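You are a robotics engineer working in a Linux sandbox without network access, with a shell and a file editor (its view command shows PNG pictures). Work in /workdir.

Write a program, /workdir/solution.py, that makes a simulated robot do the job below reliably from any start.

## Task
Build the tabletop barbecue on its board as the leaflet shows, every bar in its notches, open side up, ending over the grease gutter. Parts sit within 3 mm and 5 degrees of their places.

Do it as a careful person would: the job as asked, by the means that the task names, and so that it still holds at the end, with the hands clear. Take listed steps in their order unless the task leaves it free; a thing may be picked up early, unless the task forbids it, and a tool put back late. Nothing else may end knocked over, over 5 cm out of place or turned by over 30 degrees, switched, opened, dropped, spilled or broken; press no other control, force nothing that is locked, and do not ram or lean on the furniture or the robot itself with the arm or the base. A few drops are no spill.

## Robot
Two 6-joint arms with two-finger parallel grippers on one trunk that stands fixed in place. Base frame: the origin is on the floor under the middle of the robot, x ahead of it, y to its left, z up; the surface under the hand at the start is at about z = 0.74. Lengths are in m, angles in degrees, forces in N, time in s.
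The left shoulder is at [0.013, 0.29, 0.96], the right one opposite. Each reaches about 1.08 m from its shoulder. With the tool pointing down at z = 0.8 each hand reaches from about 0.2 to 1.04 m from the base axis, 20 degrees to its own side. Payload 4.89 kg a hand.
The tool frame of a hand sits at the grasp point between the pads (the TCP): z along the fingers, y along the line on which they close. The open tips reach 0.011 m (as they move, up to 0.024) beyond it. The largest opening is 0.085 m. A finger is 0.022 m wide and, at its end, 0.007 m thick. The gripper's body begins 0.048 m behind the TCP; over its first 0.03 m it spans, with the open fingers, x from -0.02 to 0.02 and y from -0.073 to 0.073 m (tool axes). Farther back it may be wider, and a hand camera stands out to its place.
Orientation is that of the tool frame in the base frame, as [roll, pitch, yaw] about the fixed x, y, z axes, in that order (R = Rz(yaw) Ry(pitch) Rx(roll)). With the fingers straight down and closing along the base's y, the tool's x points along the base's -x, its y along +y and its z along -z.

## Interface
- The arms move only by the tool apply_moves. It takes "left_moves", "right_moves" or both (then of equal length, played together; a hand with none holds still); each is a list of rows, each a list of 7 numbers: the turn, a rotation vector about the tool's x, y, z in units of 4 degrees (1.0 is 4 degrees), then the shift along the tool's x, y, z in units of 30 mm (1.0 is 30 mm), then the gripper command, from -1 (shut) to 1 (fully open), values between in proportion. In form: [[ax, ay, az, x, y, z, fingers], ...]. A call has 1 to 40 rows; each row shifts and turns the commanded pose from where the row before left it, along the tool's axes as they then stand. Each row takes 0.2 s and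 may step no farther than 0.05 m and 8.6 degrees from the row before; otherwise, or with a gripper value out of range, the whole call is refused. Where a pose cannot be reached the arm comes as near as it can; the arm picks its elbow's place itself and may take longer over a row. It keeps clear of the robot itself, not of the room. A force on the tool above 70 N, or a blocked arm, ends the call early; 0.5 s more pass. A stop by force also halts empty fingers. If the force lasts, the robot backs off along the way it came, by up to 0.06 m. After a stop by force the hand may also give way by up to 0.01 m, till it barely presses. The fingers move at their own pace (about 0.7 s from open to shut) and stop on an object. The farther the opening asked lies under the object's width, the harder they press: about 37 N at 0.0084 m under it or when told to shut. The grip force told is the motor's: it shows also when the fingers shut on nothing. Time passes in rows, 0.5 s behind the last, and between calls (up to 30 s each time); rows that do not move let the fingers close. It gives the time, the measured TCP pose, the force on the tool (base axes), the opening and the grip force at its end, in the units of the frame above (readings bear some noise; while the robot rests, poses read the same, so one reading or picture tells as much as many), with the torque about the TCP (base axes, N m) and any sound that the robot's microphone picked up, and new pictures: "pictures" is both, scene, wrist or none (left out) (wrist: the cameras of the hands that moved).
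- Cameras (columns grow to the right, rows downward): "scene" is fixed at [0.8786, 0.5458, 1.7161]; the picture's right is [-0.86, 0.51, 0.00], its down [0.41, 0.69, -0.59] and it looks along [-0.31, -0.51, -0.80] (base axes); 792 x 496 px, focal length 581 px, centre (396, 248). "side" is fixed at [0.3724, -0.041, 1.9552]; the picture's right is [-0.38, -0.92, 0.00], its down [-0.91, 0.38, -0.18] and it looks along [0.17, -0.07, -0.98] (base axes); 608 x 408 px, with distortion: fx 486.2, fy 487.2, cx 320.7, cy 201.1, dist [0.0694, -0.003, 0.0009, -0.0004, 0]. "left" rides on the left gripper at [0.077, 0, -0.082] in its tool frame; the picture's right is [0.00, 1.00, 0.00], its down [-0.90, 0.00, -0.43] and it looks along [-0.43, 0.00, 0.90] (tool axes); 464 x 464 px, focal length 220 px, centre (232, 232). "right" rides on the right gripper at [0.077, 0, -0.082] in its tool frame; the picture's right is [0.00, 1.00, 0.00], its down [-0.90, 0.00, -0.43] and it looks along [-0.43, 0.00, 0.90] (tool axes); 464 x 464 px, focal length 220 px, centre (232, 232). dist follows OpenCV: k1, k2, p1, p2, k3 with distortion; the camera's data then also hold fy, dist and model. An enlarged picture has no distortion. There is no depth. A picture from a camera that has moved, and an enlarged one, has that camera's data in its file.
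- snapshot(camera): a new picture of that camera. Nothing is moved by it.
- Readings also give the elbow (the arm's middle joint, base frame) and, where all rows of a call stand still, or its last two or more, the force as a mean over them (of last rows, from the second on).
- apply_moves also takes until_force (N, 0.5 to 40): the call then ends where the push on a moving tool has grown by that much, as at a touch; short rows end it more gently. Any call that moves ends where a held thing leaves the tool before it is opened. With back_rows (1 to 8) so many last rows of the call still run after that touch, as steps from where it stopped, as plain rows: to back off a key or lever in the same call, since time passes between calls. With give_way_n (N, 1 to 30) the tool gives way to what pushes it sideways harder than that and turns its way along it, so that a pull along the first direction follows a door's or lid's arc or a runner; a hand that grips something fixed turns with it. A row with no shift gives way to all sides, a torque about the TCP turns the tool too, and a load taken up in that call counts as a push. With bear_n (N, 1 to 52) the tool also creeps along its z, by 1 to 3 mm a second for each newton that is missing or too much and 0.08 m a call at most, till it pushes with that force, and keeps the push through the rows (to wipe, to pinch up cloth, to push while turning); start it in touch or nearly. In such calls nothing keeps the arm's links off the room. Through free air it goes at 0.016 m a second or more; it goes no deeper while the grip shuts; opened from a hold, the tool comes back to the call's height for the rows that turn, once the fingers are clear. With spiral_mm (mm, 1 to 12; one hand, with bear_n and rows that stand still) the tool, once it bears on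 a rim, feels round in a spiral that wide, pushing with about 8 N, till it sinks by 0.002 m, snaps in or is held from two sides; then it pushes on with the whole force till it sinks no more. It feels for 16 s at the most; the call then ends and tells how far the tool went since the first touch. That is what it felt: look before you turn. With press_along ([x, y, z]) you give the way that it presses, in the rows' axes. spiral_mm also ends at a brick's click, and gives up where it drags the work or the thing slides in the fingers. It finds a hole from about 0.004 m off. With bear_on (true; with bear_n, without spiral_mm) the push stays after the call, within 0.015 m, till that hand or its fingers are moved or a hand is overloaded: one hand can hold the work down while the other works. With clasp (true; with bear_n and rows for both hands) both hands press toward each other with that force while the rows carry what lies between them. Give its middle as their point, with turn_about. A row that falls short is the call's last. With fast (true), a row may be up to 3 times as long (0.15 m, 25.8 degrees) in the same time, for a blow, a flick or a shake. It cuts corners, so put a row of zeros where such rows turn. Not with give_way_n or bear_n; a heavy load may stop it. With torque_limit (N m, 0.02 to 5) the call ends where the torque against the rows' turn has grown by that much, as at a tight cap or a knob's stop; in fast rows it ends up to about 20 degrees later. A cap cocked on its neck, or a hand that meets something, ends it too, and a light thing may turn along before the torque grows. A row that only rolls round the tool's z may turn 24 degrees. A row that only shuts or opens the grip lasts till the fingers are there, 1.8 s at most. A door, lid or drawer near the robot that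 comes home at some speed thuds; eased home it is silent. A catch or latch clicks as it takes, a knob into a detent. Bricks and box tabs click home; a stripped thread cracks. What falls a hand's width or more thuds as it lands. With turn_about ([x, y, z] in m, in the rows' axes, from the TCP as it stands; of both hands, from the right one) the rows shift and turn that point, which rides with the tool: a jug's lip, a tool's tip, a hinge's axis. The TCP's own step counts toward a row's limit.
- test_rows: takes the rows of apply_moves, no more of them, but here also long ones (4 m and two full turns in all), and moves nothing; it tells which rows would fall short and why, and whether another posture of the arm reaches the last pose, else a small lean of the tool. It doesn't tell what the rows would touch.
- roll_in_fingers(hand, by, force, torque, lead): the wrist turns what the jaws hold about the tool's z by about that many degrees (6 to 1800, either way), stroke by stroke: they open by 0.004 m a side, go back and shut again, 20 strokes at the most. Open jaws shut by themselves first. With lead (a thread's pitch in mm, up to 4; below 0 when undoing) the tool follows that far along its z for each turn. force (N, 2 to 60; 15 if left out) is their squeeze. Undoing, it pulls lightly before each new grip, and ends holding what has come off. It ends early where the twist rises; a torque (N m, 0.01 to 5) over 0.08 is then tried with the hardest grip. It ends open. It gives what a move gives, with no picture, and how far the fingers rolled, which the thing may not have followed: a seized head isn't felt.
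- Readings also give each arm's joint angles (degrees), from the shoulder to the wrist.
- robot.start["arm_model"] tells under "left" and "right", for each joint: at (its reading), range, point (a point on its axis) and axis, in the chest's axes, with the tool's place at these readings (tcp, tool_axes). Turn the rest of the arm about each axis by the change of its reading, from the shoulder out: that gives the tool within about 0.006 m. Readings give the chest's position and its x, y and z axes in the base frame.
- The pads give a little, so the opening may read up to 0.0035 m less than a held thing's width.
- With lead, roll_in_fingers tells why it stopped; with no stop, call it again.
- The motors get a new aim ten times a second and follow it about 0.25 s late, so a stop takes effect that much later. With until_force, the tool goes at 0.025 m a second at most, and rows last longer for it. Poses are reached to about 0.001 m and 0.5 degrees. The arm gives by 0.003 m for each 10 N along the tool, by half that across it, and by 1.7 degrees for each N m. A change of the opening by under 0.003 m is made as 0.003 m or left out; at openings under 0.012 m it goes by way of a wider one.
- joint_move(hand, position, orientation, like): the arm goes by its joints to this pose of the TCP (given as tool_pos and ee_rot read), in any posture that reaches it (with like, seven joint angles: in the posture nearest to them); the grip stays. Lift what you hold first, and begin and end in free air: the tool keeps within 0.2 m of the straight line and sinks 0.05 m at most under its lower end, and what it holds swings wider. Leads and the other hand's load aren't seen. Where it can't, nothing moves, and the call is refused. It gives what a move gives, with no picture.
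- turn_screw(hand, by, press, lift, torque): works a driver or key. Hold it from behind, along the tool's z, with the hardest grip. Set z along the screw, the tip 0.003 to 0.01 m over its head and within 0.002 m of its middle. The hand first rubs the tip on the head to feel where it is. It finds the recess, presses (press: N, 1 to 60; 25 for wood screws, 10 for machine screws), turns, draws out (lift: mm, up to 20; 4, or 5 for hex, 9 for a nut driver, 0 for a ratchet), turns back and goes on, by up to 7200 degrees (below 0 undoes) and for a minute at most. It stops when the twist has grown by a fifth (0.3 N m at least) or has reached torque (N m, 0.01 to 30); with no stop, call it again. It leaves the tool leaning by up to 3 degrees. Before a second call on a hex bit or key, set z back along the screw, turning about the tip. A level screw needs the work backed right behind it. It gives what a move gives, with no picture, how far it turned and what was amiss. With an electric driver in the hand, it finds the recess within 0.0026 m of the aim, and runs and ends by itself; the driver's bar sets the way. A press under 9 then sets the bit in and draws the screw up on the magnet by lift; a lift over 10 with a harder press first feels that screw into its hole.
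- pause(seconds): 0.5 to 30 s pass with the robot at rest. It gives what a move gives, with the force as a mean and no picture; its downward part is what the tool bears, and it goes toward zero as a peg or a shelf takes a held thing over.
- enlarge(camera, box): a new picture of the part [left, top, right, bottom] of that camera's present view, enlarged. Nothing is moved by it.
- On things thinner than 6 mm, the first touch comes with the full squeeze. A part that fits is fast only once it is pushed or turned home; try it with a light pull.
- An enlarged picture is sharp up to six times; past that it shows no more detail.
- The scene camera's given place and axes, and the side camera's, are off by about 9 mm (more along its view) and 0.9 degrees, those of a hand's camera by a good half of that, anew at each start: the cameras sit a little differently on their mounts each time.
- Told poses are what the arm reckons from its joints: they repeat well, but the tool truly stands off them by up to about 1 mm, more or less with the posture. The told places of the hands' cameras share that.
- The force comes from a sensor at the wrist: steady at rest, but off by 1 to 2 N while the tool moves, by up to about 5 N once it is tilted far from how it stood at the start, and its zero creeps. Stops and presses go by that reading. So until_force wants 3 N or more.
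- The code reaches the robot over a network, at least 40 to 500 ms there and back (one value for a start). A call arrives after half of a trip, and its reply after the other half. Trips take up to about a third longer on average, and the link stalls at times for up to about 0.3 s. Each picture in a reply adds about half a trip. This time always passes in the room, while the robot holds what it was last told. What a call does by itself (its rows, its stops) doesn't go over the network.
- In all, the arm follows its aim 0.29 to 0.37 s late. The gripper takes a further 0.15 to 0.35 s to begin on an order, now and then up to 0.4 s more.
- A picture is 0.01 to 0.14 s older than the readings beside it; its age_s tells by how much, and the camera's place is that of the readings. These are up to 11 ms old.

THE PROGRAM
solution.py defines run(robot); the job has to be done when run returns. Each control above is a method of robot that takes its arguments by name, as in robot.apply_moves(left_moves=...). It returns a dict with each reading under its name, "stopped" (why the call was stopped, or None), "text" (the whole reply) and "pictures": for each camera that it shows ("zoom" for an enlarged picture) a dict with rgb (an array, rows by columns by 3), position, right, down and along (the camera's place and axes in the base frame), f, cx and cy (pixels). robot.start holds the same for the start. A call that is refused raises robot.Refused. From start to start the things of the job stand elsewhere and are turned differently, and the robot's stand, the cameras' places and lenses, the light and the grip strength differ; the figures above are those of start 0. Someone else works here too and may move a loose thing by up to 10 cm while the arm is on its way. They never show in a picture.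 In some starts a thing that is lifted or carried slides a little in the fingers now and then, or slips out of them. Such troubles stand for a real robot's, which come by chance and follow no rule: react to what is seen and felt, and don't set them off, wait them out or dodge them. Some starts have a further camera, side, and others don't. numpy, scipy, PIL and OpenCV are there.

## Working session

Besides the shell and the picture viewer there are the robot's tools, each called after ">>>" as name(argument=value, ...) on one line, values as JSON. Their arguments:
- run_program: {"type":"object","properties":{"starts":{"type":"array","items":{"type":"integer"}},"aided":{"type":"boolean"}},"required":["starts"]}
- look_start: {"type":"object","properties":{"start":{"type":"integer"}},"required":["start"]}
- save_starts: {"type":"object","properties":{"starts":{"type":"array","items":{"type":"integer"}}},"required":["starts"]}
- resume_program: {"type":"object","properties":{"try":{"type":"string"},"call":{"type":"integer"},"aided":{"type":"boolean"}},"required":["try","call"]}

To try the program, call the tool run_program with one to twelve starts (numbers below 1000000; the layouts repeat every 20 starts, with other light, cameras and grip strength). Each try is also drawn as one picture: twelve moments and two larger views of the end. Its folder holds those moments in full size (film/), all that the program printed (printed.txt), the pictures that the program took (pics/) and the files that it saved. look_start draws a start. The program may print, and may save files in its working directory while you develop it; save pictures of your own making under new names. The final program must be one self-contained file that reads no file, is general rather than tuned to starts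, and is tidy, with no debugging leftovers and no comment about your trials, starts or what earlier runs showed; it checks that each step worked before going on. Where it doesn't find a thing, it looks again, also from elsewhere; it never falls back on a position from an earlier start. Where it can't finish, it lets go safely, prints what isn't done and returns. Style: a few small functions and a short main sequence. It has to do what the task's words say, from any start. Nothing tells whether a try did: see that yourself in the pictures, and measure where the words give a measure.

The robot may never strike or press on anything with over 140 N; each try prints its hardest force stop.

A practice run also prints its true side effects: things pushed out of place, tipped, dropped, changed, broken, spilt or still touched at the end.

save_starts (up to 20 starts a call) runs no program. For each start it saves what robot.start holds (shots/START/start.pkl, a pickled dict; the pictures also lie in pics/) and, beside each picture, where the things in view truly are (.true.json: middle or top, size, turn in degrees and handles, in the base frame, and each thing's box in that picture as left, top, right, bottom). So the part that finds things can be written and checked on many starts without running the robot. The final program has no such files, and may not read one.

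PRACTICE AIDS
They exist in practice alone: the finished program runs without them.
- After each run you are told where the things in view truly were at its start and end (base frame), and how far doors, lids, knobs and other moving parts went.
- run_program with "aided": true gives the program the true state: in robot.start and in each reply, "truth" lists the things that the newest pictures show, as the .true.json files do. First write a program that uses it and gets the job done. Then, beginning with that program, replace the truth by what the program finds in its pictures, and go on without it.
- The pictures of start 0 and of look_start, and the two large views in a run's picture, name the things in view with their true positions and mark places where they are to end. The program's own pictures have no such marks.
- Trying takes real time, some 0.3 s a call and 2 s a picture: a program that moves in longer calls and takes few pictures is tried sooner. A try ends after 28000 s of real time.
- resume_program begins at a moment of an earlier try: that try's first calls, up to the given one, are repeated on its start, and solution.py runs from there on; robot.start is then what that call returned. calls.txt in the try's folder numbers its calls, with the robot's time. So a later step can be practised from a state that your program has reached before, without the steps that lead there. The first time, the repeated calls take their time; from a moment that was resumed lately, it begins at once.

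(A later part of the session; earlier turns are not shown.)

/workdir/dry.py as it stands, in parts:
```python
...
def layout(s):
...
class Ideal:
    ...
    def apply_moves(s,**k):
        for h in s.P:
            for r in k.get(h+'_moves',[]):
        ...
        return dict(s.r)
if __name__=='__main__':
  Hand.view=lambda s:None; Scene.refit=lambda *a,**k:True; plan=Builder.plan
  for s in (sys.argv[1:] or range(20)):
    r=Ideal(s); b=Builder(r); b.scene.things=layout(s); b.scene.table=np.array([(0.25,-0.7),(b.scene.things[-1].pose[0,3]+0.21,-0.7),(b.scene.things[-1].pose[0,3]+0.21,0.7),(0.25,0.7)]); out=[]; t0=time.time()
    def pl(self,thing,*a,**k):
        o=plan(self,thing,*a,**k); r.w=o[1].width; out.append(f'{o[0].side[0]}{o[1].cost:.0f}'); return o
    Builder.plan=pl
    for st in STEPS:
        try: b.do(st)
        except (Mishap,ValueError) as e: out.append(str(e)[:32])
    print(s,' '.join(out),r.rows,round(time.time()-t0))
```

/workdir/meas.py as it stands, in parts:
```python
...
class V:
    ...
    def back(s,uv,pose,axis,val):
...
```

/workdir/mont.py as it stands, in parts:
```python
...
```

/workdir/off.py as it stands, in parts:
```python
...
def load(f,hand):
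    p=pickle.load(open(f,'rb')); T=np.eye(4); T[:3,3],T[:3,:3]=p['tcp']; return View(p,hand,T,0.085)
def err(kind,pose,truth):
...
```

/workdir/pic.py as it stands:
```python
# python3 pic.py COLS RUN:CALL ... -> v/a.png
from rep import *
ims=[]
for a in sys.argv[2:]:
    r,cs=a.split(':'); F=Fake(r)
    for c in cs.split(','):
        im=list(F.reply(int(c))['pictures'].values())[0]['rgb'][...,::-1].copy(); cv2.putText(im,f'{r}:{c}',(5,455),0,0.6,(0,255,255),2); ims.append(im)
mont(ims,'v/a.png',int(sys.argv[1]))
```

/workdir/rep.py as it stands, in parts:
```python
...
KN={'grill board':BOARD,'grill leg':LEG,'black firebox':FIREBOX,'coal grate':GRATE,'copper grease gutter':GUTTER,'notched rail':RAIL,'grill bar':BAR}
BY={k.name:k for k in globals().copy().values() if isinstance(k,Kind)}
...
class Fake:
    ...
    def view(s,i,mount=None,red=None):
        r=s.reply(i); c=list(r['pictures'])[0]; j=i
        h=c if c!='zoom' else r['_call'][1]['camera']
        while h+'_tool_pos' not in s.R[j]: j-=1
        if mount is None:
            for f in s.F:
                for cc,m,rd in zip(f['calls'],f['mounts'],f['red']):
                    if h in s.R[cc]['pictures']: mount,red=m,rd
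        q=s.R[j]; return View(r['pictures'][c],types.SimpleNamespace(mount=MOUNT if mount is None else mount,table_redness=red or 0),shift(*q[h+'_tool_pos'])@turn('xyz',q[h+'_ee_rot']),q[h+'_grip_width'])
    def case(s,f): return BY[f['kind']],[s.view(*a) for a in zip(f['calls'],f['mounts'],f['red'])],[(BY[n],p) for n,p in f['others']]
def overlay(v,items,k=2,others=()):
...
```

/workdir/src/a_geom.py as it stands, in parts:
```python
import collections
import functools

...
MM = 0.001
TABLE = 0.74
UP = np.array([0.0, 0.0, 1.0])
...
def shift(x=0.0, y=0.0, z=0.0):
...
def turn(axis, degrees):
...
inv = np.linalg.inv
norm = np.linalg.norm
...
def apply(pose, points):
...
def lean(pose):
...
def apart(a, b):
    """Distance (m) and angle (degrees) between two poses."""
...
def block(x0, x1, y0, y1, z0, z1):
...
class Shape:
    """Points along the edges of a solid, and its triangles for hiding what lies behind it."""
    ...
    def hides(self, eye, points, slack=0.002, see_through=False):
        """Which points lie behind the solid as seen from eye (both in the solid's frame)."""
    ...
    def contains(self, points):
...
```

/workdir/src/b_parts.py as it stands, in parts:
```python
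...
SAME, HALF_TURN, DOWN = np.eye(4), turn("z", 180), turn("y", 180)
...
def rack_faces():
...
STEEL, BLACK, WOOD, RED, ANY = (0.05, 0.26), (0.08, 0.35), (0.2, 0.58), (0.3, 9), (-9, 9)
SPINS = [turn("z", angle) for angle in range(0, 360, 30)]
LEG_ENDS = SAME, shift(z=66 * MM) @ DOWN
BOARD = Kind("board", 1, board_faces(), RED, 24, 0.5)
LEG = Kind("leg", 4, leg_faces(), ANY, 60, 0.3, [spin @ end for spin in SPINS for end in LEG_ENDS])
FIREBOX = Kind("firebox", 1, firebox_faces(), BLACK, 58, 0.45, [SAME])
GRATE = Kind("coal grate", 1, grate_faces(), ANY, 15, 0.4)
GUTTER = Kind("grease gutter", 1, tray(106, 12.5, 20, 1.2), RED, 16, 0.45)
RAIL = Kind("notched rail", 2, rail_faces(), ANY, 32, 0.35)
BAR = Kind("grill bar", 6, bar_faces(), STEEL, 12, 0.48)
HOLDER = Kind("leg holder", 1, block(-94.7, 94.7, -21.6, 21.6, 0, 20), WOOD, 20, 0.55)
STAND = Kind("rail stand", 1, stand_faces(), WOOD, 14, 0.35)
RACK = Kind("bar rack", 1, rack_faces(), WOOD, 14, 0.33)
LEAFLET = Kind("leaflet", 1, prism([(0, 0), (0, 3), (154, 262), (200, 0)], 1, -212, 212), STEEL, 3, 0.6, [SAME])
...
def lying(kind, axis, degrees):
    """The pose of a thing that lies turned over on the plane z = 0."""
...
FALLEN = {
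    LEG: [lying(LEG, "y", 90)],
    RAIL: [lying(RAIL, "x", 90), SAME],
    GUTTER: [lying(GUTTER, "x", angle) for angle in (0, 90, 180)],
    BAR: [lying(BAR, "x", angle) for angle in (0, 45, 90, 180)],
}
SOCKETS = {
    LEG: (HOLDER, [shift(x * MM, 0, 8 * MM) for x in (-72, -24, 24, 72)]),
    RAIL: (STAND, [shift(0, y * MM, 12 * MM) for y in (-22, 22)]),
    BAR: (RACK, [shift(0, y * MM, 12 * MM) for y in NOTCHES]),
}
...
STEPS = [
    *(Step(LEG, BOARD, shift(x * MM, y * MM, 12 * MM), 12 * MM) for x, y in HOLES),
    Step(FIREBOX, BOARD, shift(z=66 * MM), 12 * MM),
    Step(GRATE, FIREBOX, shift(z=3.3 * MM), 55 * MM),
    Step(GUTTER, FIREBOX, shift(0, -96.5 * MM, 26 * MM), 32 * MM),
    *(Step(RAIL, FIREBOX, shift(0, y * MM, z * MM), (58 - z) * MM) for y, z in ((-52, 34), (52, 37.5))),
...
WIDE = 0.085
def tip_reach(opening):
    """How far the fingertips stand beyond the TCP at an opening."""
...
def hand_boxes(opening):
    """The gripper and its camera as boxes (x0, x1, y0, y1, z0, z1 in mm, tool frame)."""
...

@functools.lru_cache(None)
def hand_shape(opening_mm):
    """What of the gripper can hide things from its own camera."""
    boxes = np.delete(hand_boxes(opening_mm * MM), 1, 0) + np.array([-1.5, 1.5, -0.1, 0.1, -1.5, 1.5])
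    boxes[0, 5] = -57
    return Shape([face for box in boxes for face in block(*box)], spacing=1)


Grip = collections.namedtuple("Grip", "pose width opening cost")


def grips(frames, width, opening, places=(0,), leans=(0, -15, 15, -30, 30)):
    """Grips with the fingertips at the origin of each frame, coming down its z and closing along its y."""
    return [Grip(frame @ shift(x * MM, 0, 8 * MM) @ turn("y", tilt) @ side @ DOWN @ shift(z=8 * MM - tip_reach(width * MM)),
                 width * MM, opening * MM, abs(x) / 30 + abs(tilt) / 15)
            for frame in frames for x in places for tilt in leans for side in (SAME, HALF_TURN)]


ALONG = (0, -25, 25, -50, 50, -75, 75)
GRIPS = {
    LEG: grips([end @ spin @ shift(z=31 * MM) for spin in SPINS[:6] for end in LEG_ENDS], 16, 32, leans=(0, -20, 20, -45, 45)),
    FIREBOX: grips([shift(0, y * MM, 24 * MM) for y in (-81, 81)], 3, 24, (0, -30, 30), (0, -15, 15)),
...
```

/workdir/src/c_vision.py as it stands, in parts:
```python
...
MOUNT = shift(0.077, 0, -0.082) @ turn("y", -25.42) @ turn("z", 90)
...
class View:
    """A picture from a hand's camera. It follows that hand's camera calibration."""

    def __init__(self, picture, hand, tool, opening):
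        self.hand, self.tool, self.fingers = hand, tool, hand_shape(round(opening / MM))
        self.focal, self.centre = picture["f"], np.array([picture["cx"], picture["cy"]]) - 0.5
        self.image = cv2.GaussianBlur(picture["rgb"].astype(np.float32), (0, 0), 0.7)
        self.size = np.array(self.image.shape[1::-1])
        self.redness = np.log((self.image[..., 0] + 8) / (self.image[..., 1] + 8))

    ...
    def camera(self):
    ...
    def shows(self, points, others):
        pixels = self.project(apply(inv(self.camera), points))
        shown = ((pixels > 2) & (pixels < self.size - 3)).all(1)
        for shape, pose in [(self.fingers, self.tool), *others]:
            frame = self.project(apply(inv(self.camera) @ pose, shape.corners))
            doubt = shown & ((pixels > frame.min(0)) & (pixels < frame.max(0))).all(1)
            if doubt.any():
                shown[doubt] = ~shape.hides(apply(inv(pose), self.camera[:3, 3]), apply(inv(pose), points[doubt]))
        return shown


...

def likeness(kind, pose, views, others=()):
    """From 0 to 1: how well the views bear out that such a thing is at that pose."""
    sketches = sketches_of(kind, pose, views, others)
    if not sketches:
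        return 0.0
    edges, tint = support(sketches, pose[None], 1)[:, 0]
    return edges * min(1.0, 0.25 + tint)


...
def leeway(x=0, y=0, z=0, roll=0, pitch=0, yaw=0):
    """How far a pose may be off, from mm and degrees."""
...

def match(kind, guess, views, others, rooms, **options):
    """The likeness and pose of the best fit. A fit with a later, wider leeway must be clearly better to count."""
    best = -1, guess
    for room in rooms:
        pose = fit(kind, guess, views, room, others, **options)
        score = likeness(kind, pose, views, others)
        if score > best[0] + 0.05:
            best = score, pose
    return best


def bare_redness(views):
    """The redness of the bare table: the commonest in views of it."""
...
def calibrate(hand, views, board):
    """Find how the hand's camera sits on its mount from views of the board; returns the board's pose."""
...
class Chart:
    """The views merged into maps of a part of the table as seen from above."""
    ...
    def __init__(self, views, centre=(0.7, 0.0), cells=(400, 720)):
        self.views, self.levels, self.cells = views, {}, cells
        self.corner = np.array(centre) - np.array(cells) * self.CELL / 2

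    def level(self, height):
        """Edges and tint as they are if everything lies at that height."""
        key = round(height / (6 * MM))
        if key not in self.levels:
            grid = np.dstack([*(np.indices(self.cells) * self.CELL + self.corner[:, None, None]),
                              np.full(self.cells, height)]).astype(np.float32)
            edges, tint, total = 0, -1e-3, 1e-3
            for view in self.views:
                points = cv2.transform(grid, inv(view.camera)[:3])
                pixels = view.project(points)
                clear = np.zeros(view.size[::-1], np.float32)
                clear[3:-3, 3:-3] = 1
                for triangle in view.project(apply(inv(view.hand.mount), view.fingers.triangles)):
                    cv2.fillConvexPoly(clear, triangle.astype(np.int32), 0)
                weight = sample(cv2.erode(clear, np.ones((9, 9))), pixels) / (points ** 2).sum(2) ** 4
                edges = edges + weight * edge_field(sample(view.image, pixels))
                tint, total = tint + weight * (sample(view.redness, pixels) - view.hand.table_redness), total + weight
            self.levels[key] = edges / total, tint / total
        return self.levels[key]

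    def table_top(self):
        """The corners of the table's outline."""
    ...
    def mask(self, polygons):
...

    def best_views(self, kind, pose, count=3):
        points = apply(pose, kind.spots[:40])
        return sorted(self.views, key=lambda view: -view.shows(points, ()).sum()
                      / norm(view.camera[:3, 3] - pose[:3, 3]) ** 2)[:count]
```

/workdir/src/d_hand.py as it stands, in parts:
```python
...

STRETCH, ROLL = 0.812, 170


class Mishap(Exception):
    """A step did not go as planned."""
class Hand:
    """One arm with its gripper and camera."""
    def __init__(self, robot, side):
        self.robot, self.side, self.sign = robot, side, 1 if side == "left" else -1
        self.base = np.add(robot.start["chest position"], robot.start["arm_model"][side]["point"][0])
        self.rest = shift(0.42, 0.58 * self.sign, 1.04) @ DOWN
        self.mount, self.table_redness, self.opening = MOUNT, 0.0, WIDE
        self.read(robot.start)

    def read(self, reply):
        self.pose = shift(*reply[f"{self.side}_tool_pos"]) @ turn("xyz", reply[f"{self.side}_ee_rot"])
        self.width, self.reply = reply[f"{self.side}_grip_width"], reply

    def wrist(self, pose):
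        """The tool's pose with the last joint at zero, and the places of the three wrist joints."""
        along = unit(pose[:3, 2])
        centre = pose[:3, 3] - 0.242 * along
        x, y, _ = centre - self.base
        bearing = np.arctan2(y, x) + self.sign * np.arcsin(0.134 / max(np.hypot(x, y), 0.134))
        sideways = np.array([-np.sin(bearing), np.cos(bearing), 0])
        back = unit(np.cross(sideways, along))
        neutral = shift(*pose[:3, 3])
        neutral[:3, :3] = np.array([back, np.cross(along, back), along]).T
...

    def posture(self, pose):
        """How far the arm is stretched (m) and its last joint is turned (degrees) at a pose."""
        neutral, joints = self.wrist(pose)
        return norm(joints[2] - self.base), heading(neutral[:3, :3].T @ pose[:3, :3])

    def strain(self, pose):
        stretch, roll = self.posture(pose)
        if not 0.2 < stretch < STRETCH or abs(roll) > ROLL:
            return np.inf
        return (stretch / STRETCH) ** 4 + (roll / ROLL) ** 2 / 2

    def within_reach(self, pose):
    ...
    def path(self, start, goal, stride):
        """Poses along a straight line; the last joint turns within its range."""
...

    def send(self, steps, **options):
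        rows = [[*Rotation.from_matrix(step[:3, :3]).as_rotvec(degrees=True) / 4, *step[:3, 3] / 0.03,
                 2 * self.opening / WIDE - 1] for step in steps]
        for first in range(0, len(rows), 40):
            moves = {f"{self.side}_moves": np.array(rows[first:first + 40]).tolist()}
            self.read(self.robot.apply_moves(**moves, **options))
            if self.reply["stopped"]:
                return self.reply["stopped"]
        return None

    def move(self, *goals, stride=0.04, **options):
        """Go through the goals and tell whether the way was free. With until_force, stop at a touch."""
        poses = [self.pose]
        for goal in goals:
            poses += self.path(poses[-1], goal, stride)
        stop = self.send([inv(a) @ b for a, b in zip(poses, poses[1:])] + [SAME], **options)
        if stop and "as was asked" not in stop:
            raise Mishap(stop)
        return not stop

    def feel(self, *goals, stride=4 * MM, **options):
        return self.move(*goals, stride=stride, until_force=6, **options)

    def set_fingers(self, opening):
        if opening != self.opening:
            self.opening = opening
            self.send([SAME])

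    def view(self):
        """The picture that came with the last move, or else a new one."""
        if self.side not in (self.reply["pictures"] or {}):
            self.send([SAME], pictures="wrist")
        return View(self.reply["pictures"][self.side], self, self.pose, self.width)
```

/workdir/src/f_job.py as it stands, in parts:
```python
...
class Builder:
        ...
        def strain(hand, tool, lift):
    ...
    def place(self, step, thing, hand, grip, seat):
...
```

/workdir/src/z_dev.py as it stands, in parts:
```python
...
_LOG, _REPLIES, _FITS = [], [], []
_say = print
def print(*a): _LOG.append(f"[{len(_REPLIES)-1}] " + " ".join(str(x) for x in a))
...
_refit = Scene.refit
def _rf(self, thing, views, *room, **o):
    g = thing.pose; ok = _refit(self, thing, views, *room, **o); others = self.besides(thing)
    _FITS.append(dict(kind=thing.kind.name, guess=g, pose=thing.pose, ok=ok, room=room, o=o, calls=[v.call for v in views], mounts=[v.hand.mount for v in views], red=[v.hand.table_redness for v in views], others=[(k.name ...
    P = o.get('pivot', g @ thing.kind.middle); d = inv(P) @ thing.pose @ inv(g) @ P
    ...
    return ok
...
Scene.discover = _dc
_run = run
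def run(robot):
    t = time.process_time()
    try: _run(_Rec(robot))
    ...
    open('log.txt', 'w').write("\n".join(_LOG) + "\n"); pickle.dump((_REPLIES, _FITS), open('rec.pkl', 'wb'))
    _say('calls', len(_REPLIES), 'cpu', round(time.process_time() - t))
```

View /workdir/v/a.png

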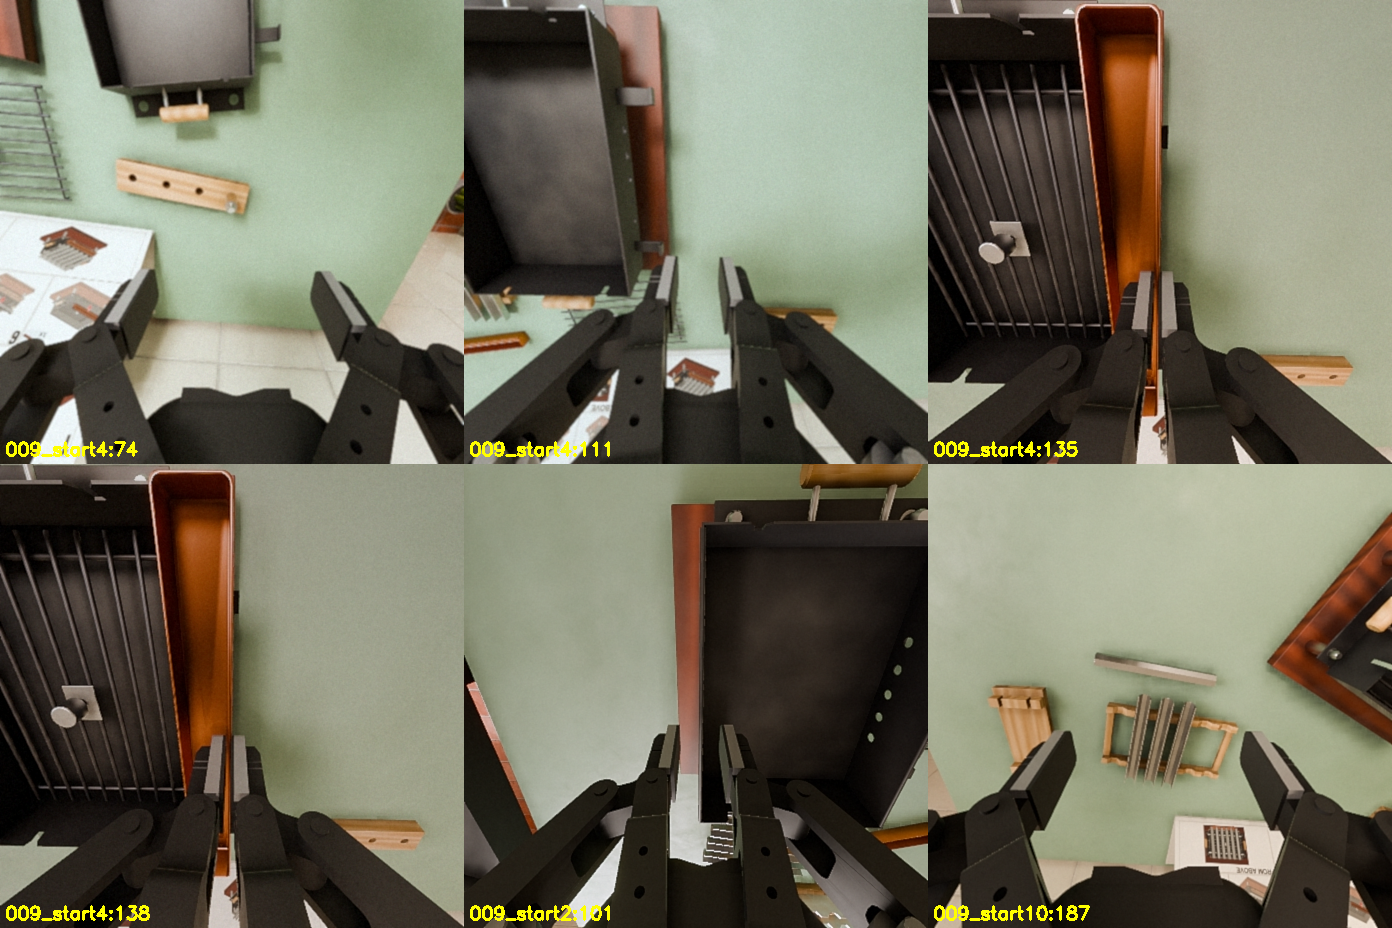

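```bash
cd /workdir && python3 tr.py 009_start4 146 160 firebox,gutter; sed 's/  */ /g' runs/009_start4/log.txt | awk -F'[][]' '$2>=146 && $2<=158' | cut -c1-110; python3 tr.py 009_start9 87 92 firebox;  python3 tr.py 009_start10 181 183; python3 tr.py 009_start4 68 70; grep "found grill bar" runs/009_start6/log.txt | head -6;  grep -h HELD runs/009_*/log.txt | sed 's/  */ /g' | python3 -c "
import sys,re
for l in sys.stdin:
    a=[[float(x) for x in g.split()] for g in re.findall(r'\[([^]]*)\]',l)]
    if max(map(abs,a[2]))>2 or max(map(abs,a[3]))>1.5: print(l.strip())
"
```

```text
146 r 509.6 118.4 903.9 F -0.2 -0.4 -1.4 w 2.9 [(ebox 501 25 835 175 0) (tter 508 107 877 175 3)]
147 r 509.3 118.2 903.5 F -0.3 -0.3 -0.5 w 13.899999999999999 
148 r 509.1 118.2 948.4 F 0.0 -0.7 -0.3 w 13.899999999999999 [(ebox 501 25 835 175 0) (tter 507 108 846 175 22)]
149 r 531.9 46.2 965.5 F 0.2 -0.5 -0.1 w 13.899999999999999 
150 l 418.5 579.3 1041.6 F -0.2 0.1 -1.0 w 13.899999999999999 
151 r 418.4 -579.9 1038.6 F 0.3 0.0 0.1 w 13.899999999999999 
152 l 482.1 165.2 976.5 F -0.2 -0.2 -0.1 w 13.899999999999999 
153 l 506.2 92.8 923.8 F -0.3 -0.4 -0.7 w 13.899999999999999 
154 l 500.8 92.4 880.1 F -0.1 -0.5 -0.6 w 13.899999999999999 
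155 l 500.6 92.0 880.1 F -1.4 -1.3 -0.2 w 3.2 
156 l 500.9 91.1 924.2 F -0.3 -1.3 -7.1 w 4.8 
157 l 502.4 96.0 932.8 F -0.8 -0.5 -0.4 w 0.0 [(ebox 507 31 831 -178 19) (tter 502 106 868 -178 41)]
158 l 502.5 95.9 977.7 F 0.1 -0.8 -0.8 w 0.0 
159 l 502.5 95.9 977.8 F 0.0 -0.8 -0.5 w 85.2 
160 l 518.2 107.8 989.9 F -0.7 -0.5 -0.9 w 85.2 [(ebox 507 31 831 -179 19) (tter 502 106 868 -179 41)]
[149] fit firebox True [0.54, 0.59] [0.1 0. 0. ] [-0. 0. 0.]
[149] fit grease gutter True [0.71, 0.43] [ -0.5 -4.3 -24.9] [-0. -4.8 0.4]
[149] grease gutter [ 1. -4.3 14.8] 4.4
[153] fit grease gutter True [0.59, 0.65] [-5.1 -0.6 0.4] [ 0.1 -0. 1. ]
[157] STOP stopped in row 5 (left hand): the held thing left the tool; the comman [[-0.8, -0.5, -0.4]]
[157] MISHAP stopped in row 5 (left hand): the held thing left the tool; the commanded pose is now the measure
87 l 465.5 414.4 788.0 F 0.7 -0.5 0.4 w 23.599999999999998 
88 l 465.2 414.4 787.8 F -0.7 -0.7 0.7 w 2.7 
89 l 465.2 413.9 832.8 F 0.5 -0.1 0.0 w 0.0 
90 l 465.2 414.0 878.0 F 0.5 -0.2 -0.4 w 0.0 
91 l 465.2 414.0 878.0 F 0.3 -0.2 -0.5 w 85.2 
92 l 469.5 433.7 989.3 F 0.4 -0.3 0.1 w 85.2 [(ebox 531 417 769 -87 0)]
181 r 603.7 -232.4 772.4 F -0.8 -0.2 0.3 w 28.0 
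182 r 603.6 -232.4 772.5 F -0.8 -0.2 0.4 w 19.900000000000002 
183 r 603.8 -232.7 812.0 F -0.8 0.0 -0.1 w 0.0 
68 l 798.1 359.2 802.6 F 0.1 -0.5 0.0 w 31.6 
69 l 798.1 359.3 802.7 F 0.1 -0.4 0.3 w 16.1 
70 l 798.0 359.1 847.8 F 0.3 -0.3 0.0 w 0.0 
[24]   found grill bar [ 0.669 -0.117  0.748] 35 0 0.73
[24]   found grill bar [ 0.709 -0.174  0.758] 35 1 0.72
[24]   found grill bar [ 0.687 -0.144  0.76 ] 36 0 0.71
[24]   found grill bar [ 0.771 -0.262  0.76 ] 35 0 0.69
[24]   found grill bar [ 0.75  -0.232  0.76 ] 35 0 0.66
[24]   found grill bar [ 0.729 -0.203  0.765] 35 2 0.66
[181] fit grill bar HELD True [0.61] [0.4 0.2 9.7] [-0.2 1.7 -0.3]
[141] fit notched rail HELD True [0.73] [0.6 0.1 6.5] [ 0.1 -0. 0. ]
[90] fit firebox HELD True [0.85] [0.2 0. 0.5] [-0.1 -2.2 -0. ]
[85] fit firebox HELD True [0.8] [ 1.7 0. -4.9] [-0.7 -2.2 0.2]
[115] fit grease gutter HELD True [0.82] [ 2.6 0.1 -2.5] [-0.1 -5.5 0.4]
[220] fit grill bar HELD True [0.83] [-0.5 -0.1 2.5] [ 0.1 0.7 -0. ]
[58] fit leg HELD True [0.36] [-13.4 0.1 -0.5] [ 0.1 -3.4 -0. ]
[60] fit leg HELD True [0.38] [-2.1 -0. -6.4] [0.1 4.2 0. ]
[62] fit leg HELD True [0.35] [-0.2 -0. -4.7] [-0.1 -0.9 0.1]
[65] fit leg HELD True [0.58] [17.7 0.1 -5.8] [-0.1 -0.3 -0.1]
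[144] fit notched rail HELD True [0.79] [-0.1 0.2 4.1] [-0.2 0. 0.2]
[149] fit notched rail HELD True [0.83] [-0. 0.1 4. ] [-0.2 0.3 -0.1]
```

```bash
cd /workdir
cat > t7.py <<'EOF'
# in-hand truth against first guess and fits
from rep import *
from builtins import print
for d in sorted(glob.glob(f'runs/{sys.argv[1]}_*')):
    F=Fake(d[5:]); first=None; lastc=-9
    for f in F.F:
        if 'pivot' not in f['o']: continue
        c=f['calls'][-1]; r=F.R[c]; k=BY[f['kind']]; P=f['o']['pivot']; mid=k.middle@shift(0,-0.016*(k is FIREBOX))
        if c-lastc>4: first=inv(P)@f['guess']
        lastc=c; T=[t for t in r.get('truth') or [] if KN.get(t['name']) is k]
        g=(first@mid)[:3,3]; e=(inv(P)@f['pose']@mid)[:3,3]
        T=[(apply(inv(P),t['centre']),t['tilt']) for t in T]; T=[t for t in T if norm(t[0]-g)<0.03]
        if (T and norm(T[0][0]-g)>0.002) or norm(e-g)>0.002:
            print(d[9:],c,k.name,'true',(((T[0][0]-g)*1000).round(1),T[0][1]) if T else None,'fit',((e-g)*1000).round(1),round(lean(f['pose']),1),r[list(r['pictures'])[0]+'_grip_width'],r[list(r['pictures'])[0]+'_finger_force'])
EOF
python3 t7.py 009 | sed 's/array//; s/  */ /g'
```

```text
start1 181 grill bar true (([-0.2, 0.5, 1.9]), 7) fit [0.7 0.2 9.7] 3.5 0.0205 28.7
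start1 183 grill bar true (([0.3, 0.5, 1.5]), 7) fit [0.8 0.3 9.8] 1.5 0.0205 28.2
start10 141 notched rail true (([ 0.3, -0.6, 7.5]), 1) fit [0.6 0.1 6.5] 0.8 0.0038 32.7
start10 143 notched rail true (([ 0.2, -0.1, 7.4]), 1) fit [0.6 0.2 6.5] 0.7 0.0038 32.5
start17 85 firebox true (([-0.3, -1.6, 1.2]), 1) fit [-0.3 -0.2 0.3] 0.3 0.0033 24.7
start17 156 grill bar true (([-0.4, -0.3, 2.1]), 1) fit [ 0.1 -0.1 -0. ] 2.1 0.0201 28.5
start17 158 grill bar true (([ 0. , -0.2, 2.1]), 1) fit [ 0.2 -0.1 -0. ] 2.0 0.0201 28.9
start17 223 grill bar true (([0.3, 0. , 2. ]), 2) fit [ 0.6 0.5 -0. ] 1.7 0.0201 29.2
start17 225 grill bar true (([-0. , -0.3, 2.5]), 3) fit [0.1 0.8 0. ] 2.2 0.0201 28.7
start17 228 grill bar true (([ 0.2, -0.3, 2.2]), 2) fit [0.1 0.9 0.1] 1.7 0.0201 28.4
start2 85 firebox true (([-0.8, -0.7, 1.6]), 1) fit [ 1.3 0.1 -6. ] 2.2 0.0032 26.0
start2 87 firebox true (([-0.4, -0.2, 1. ]), 3) fit [-0.1 0.2 -6.6] 1.6 0.0032 26.1
start2 90 firebox true (([-0.3, -1. , 1.5]), 3) fit [-0.6 0.2 -6.5] 1.2 0.0032 26.1
start2 93 firebox true (([-0.4, -1. , 1.1]), 2) fit [-0.6 0.2 -6.5] 0.8 0.0032 25.9
start2 96 firebox true (([-0.7, -0.6, 1.8]), 2) fit [-0.8 0.3 -6.6] 0.7 0.0032 25.4
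start2 108 firebox true (([ 0.5, -0.2, 5.7]), 1) fit [-0.3 0.1 -0.4] 0.3 0.0032 25.7
start2 110 firebox true (([0.4, 0.1, 5.6]), 1) fit [-0.4 0.1 -0.9] 0.3 0.0032 25.6
start2 113 firebox true (([ 0.9, -0.7, 5.2]), 2) fit [ 0.4 0.2 -1.2] 0.4 0.0032 25.5
start2 116 firebox true (([ 0.3, -0.6, 5.1]), 2) fit [ 0.5 0.3 -1.4] 0.6 0.0032 26.2
start2 119 firebox true (([ 0.5, -0.5, 5.6]), 2) fit [ 0.5 0.3 -1.5] 0.5 0.0032 25.8
start3 115 grease gutter true (([ 0.2, 0.3, -0.1]), 1) fit [ 1.9 0.1 -2.5] 5.4 0.0028 30.5
start3 117 grease gutter true (([-0.4, -0.3, -0.5]), 4) fit [ 1.2 0.2 -2.4] 0.5 0.0028 31.3
start4 104 firebox true (([-1.2, -1.6, 0.3]), 1) fit [-0.5 -0. 0.4] 0.1 0.0029 29.2
start4 133 grease gutter true (([-0.4, 0.2, 4. ]), 0) fit [-0.7 0.2 0.2] 0.3 0.0029 29.5
start4 135 grease gutter true (([-0.6, -0.2, 4. ]), 0) fit [-0.7 0.3 0.2] 0.3 0.0029 29.0
start4 138 grease gutter true (([0.1, 0. , 5.6]), 0) fit [-1.1 0.5 0.4] 0.4 0.0029 29.7
start4 141 grease gutter true (([-0.2, -0.2, 5.4]), 1) fit [-1. 0.6 0.4] 0.1 0.0029 28.3
start4 144 grease gutter true (([ 0.1, -0.1, 5.3]), 0) fit [-1. 0.6 0.5] 0.4 0.0029 29.0
start8 87 firebox true (([ 0.5, -1.8, 1.5]), 1) fit [-0.6 -0. 0.6] 0.2 0.0031 26.5
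start8 181 grill bar true (([-0.8, 0.2, 2.6]), 2) fit [-0.2 -0.1 0.1] 2.2 0.0199 30.5
start8 183 grill bar true (([ 0.1, -0.4, 2.8]), 2) fit [-0.2 -0.2 0.2] 2.1 0.0199 31.1
start8 220 grill bar true (([-0.1, -0.2, 3.5]), 2) fit [-0.4 -0.1 2.5] 2.8 0.0199 30.6
start8 222 grill bar true (([-1. , -0.7, 2.9]), 2) fit [-0.2 -0.1 2.5] 2.3 0.0199 30.9
start9 58 leg true (([ 1.6, 0.6, 20.3]), 1) fit [-13.8 0.1 -0.6] 3.5 0.0156 34.9
start9 60 leg true (([ 1.2, 0.1, 20.2]), 4) fit [-15.4 0.1 -6. ] 4.1 0.0156 35.0
start9 62 leg true (([3.2, 0.7, 8.8]), 3) fit [-15.6 -0. -10.9] 1.5 0.0156 34.7
start9 65 leg true (([ 1.8, 0.9, -16.5]), 1) fit [ 2.1 0.1 -16.8] 0.3 0.0156 34.3
start9 144 notched rail true (([-0.1, 0.1, 4.8]), 0) fit [-0.1 0.3 4.1] 0.0 0.0041 32.0
start9 146 notched rail true (([0. , 0.7, 5.3]), 0) fit [-0.1 0.4 4.1] 0.2 0.0041 31.5
start9 149 notched rail true (([-0.6, -0.1, 8.3]), 1) fit [-0.1 0.5 8.1] 0.7 0.0041 32.0
```

```bash
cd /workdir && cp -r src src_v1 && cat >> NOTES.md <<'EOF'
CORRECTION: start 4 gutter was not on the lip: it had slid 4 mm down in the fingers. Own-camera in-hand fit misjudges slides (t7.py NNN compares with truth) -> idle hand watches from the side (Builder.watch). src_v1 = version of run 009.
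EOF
python3 - <<'EOF'
p='src/b_parts.py'; s=open(p).read()
a=s.index('@functools.lru_cache(None)\ndef hand_shape'); b=s.index('Grip = collections')
s=s[:a]+'''@functools.lru_cache(None)
def hand_shape(opening_mm):
    """What of the gripper can hide things from a camera."""
    boxes = np.delete(hand_boxes(opening_mm * MM), 1, 0) + np.array([-1.5, 1.5, -0.1, 0.1, -1.5, 1.5])
    boxes[0, 5] = -57
    return Shape([face for box in boxes for face in block(*box)], spacing=1)


@functools.lru_cache(None)
def hand_cloud(opening):
    return Shape([face for box in hand_boxes(opening) for face in block(*box)], spacing=6 * MM).points


def gap(boxes, points):
    """The least distance (up to 4 cm) from boxes to points; below zero where a point is inside."""
    low, high = boxes[:, None, ::2] * MM, boxes[:, None, 1::2] * MM
    points = points[((points > low.min(0) - 0.04) & (points < high.max(0) + 0.04)).all(1)]
    return np.maximum(low - points, points - high).max(2).min(initial=0.04)


'''+s[b:]
a=s.index('ALONG = ')
s=s[:a]+'''def fallen_grips(kind):
    """Grips from above, across the whole width, on a long part that has fallen over."""
    found = []
    for rest in FALLEN[kind]:
        sides = apply(rest, kind.corners)[:, 1]
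        width = np.ptp(sides) / MM
        for twin in kind.twins if lean(rest) > 1 else ():
            frame = twin @ inv(rest) @ shift(0, (sides.min() + sides.max()) / 2)
            for height, leans in [(0.7, (0,))] if kind is RAIL else [(2, (0,)), (7, (0, -30, 30))]:
                found += grips([frame @ shift(z=height * MM)], width, width + 10, (-40, 40, -70, 70), leans)
    return found


ALONG = (0, -25, 25, -50, 50, -75, 75)
LEG_SIDES = [spin @ turn("y", 90) for spin in SPINS]
GRIPS = {
    LEG: grips([end @ spin @ shift(z=29 * MM) for spin in SPINS[:6] for end in LEG_ENDS], 16, 32, leans=(0, -20, 20))
    + grips([LEG.middle @ side @ shift(z=-MM) for side in LEG_SIDES], 16, 28, leans=(-45, 45))
    + grips([LEG.middle @ side @ shift(z=-6 * MM) for side in LEG_SIDES], 16, 28, (-21, 21), (0,)),
    FIREBOX: grips([shift(0, y * MM, 24 * MM) for y in (-81, 81)], 3, 24, (0, -30, 30), (0, -15, 15)),
    GRATE: grips([spin @ shift(z=20 * MM) for spin in SPINS[:6]], 16, 36),
    GUTTER: grips([shift(0, y * MM, 6 * MM) for y in (-11, 11)], 3, 14, ALONG) + fallen_grips(GUTTER),
    RAIL: grips([shift(z=9 * MM)], 4, 20, ALONG) + fallen_grips(RAIL),
    BAR: grips([shift(z=8.5 * MM)], 20, 28, ALONG) + fallen_grips(BAR),
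}
'''
s=s.replace("RAIL: [lying(RAIL, \"x\", 90), SAME]","RAIL: [lying(RAIL, \"x\", angle) for angle in (0, 90)]")
s=s.replace('rack_faces(), WOOD, 14, 0.33','rack_faces(), WOOD, 14, 0.2')
open(p,'w').write(s)

p='src/c_vision.py'; s=open(p).read()
s=s.replace('''    def __init__(self, picture, hand, tool, opening):
        self.hand, self.tool, self.fingers = hand, tool, hand_shape(round(opening / MM))
''','''    def __init__(self, picture, hand):
        self.hand, self.tool = hand, hand.pose
        self.grippers = [(hand_shape(round(each.width / MM)), each.pose) for each in (hand, hand.partner)]
''')
s=s.replace("[(self.fingers, self.tool), *others]","[*self.grippers, *others]").replace("view.fingers.triangles","view.grippers[0][0].triangles")
s=s.replace('''def likeness(kind, pose, views, others=()):''','''def likeness(kind, pose, views, others=(), unseen=0.0):''').replace('''        return 0.0
    edges, tint = support''','''        return unseen
    edges, tint = support''')
s=s.replace("def match(kind, guess, views, others, rooms, **options):","def match(kind, guess, views, others, rooms, margin=0.07, **options):").replace("best[0] + 0.05","best[0] + margin")
s=s.replace("def best_views(self, kind, pose, count=3)","def best_views(self, kind, pose, count=4)")
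open(p,'w').write(s)

p='src/d_hand.py'; s=open(p).read()
s=s.replace('''        self.read(robot.start)
''','''        self.partner = self.load = self.held = self.grip = None
        self.read(robot.start)
''')
s=s.replace('''reply[f"{self.side}_grip_width"], reply
''','''reply[f"{self.side}_grip_width"], reply
        if self.load:
            self.load.pose = self.pose @ self.held

    def boxes(self):
        """The boxes that the gripper and its load take up."""
        if not self.load:
            return hand_boxes(self.width)
        corners = apply(self.held, self.load.kind.corners) / MM
        return np.vstack([hand_boxes(self.width), np.c_[corners.min(0), corners.max(0)].ravel()])
''')
s=s.replace('''    def posture(self''','''    def bones(self, pose):
        """Points along the tool, the wrist and the forearm."""
        joints = self.wrist(pose)[1]
        forearm = np.linspace(joints[2], self.base + 0.4 * UP, 6)[1:3]
        return np.vstack([apply(pose, [(0, 0, 0), (0.03, 0, -0.11)]), joints, forearm])

    def posture(self''')
s=s.replace('''        if not 0.2 < stretch < STRETCH or abs(roll) > ROLL:''','''        if not 0.2 < stretch < STRETCH or abs(roll) > ROLL or lean(pose @ DOWN) > most_lean:''').replace("def strain(self, pose):",'''def strain(self, pose, most_lean=52):
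        """How awkward a pose is for the arm; infinite where it is out of reach."""''')
a=s.index('    def send(')
s=s[:a]+'''    def send(self, steps, **options):
        """Play steps and tell whether they ran to their end. Any stop but a wanted touch is a mishap."""
        rows = [[*Rotation.from_matrix(step[:3, :3]).as_rotvec(degrees=True) / 4, *step[:3, 3] / 0.03,
                 2 * self.opening / WIDE - 1] for step in steps]
        for first in range(0, len(rows), 40):
            moves = {f"{self.side}_moves": np.array(rows[first:first + 40]).tolist()}
            self.read(self.robot.apply_moves(**moves, **options))
            stop = self.reply["stopped"] or ""
            if self.load and self.width < MM:
                name, self.load = self.load.kind.name, None
                raise Mishap(f"the {name} slipped out of the fingers")
            if "as was asked" in stop:
                return False
            if stop:
                raise Mishap(stop)
        return True

    def move(self, *goals, stride=0.04, **options):
        poses = [self.pose]
        for goal in goals:
            poses += self.path(poses[-1], goal, stride)
        return self.send([inv(a) @ b for a, b in zip(poses, poses[1:])] + [SAME], **options)

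    def feel(self, *goals, stride=4 * MM, force=5, **options):
        """Go through the goals, stopping at a touch; tells whether the way was free."""
        return self.move(*goals, stride=stride, until_force=force, **options)

    def lift(self, goal, **options):
        """Raise the load, stopping if it pulls harder than it weighs."""
        return self.feel(goal, stride=5 * MM, force=11 if self.load.kind is FIREBOX else 5, **options)

    def set_fingers(self, opening):
        if opening != self.opening:
            self.opening = opening
            self.send([SAME])

    def let_go(self, **options):
        """Open the fingers as far as they were before the grip, and draw them back."""
        self.load = None
        self.set_fingers(self.grip.opening)
        self.grip = None
        self.move(self.pose @ BACK, stride=0.01, **options)

    def view(self):
        """The picture that came with the last move, or else a new one."""
        if self.side not in (self.reply["pictures"] or {}):
            self.send([SAME], pictures="wrist")
        return View(self.reply["pictures"][self.side], self)

    def close_up(self, thing):
        """An enlarged view of a thing."""
        seen = apply(inv(self.pose @ self.mount) @ thing.pose, thing.kind.corners)
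        lens = self.robot.start["pictures"][self.side]
        pixels, size = seen[:, :2] / seen[:, 2:] * lens["f"] + (lens["cx"], lens["cy"]), len(lens["rgb"])
        half = int(min(size / 2, np.ptp(pixels, axis=0).max() / 2 + 35))
        u, v = np.clip((pixels.min(0) + pixels.max(0)) / 2, half, size - half).astype(int).tolist()
        reply = self.robot.enlarge(camera=self.side, box=[u - half, v - half, u + half, v + half])
        return View(reply["pictures"]["zoom"], self)
'''
s=s.replace("STRETCH, ROLL = 0.812, 170","STRETCH, ROLL = 0.812, 170\nBACK, RISE = shift(z=-0.045), shift(z=0.045)")
open(p,'w').write(s)
EOF
cat > src/e_scene.py <<'EOF'


# ---------------------------------------------------------------- what is on the table

KINDS = [LEAFLET, FIREBOX, GRATE, HOLDER, LEG, STAND, RAIL, GUTTER, RACK, BAR]
LEDGES = TABLE + np.array([0, 12, 24, 86, 130, 145]) * MM


class Thing:
    """A thing on the table. Once it is built in, step tells as what."""

    def __init__(self, kind, pose):
        self.kind, self.pose, self.step = kind, pose, None

    def __iter__(self):
        return iter((self.kind, self.pose))

    @property
    def centre(self):
        return (self.pose @ self.kind.middle)[:3, 3]


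def overlap(a, b):
    """Whether two things would share some space, or are two guesses at the same thing."""
    points, slack = apply(inv(b.pose) @ a.pose, a.kind.spots[:200]), MM + 8 * MM * abs(b.pose[2, :3])
    points = points[((points > b.kind.corners.min(0) - slack) & (points < b.kind.corners.max(0) + slack)).all(1)]
    return len(points) > 70 if a.kind is b.kind else len(points) > 16 and b.kind.contains(points).sum() > 16


def covers(a, b):
    """Whether a lies over b, so that b cannot be lifted."""
    return a.centre[2] > b.centre[2] + 4 * MM and a.kind.hides(
        apply(inv(a.pose), b.centre + 9 * UP), apply(inv(a.pose) @ b.pose, b.kind.spots[:200]), 0).sum() > 6


def level_frame(kind, pose):
    """A level frame in the middle of a thing, with x along its length."""
    along = pose[:3, 2] if kind is LEG else pose[:3, 0]
    return shift(*(pose @ kind.middle)[:3, 3]) @ turn("z", np.degrees(np.arctan2(along[1], along[0])))


def rooms_for(kind, pose, along, across):
    """The leeway of a thing that lies flat, and of one that leans on something."""
    if kind is LEG and abs(pose[2, 2]) > 0.9:
        return [leeway(across, across), leeway(across, across, 14, 15, 15)]
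    roll = {LEG: 0, BAR: 0, RAIL: 45, GUTTER: 30}.get(kind, 15)
    return [leeway(along, across, yaw=4), leeway(along + 8, across + 4, 14, roll, 30 if kind is LEG else 12, 6)]


class Scene:
    """The things found so far, and the finds that a closer look did not bear out."""

    def __init__(self):
        self.things, self.doubts, self.table = [], [], np.array([(0, -2), (2, -2), (2, 2), (0, 2)])

    def every(self, kind):
        return [thing for thing in self.things if thing.kind is kind]

    def besides(self, thing):
        return [other for other in self.things if other is not thing]

    def base(self, step):
        return self.every(step.base)[0]

    def seats(self, step):
        """The poses in which a step's part sits in its place."""
        return [self.base(step).pose @ step.seat @ twin for twin in (BOARD if step.kind is FIREBOX else step.kind).twins]

    def open_steps(self):
        return [step for step in STEPS if not any(thing.step is step for thing in self.things)]

    def guesses(self, chart, kind, fallen):
        """Poses at which the chart suggests a thing: upright on the table or, if fallen, any way up on anything."""
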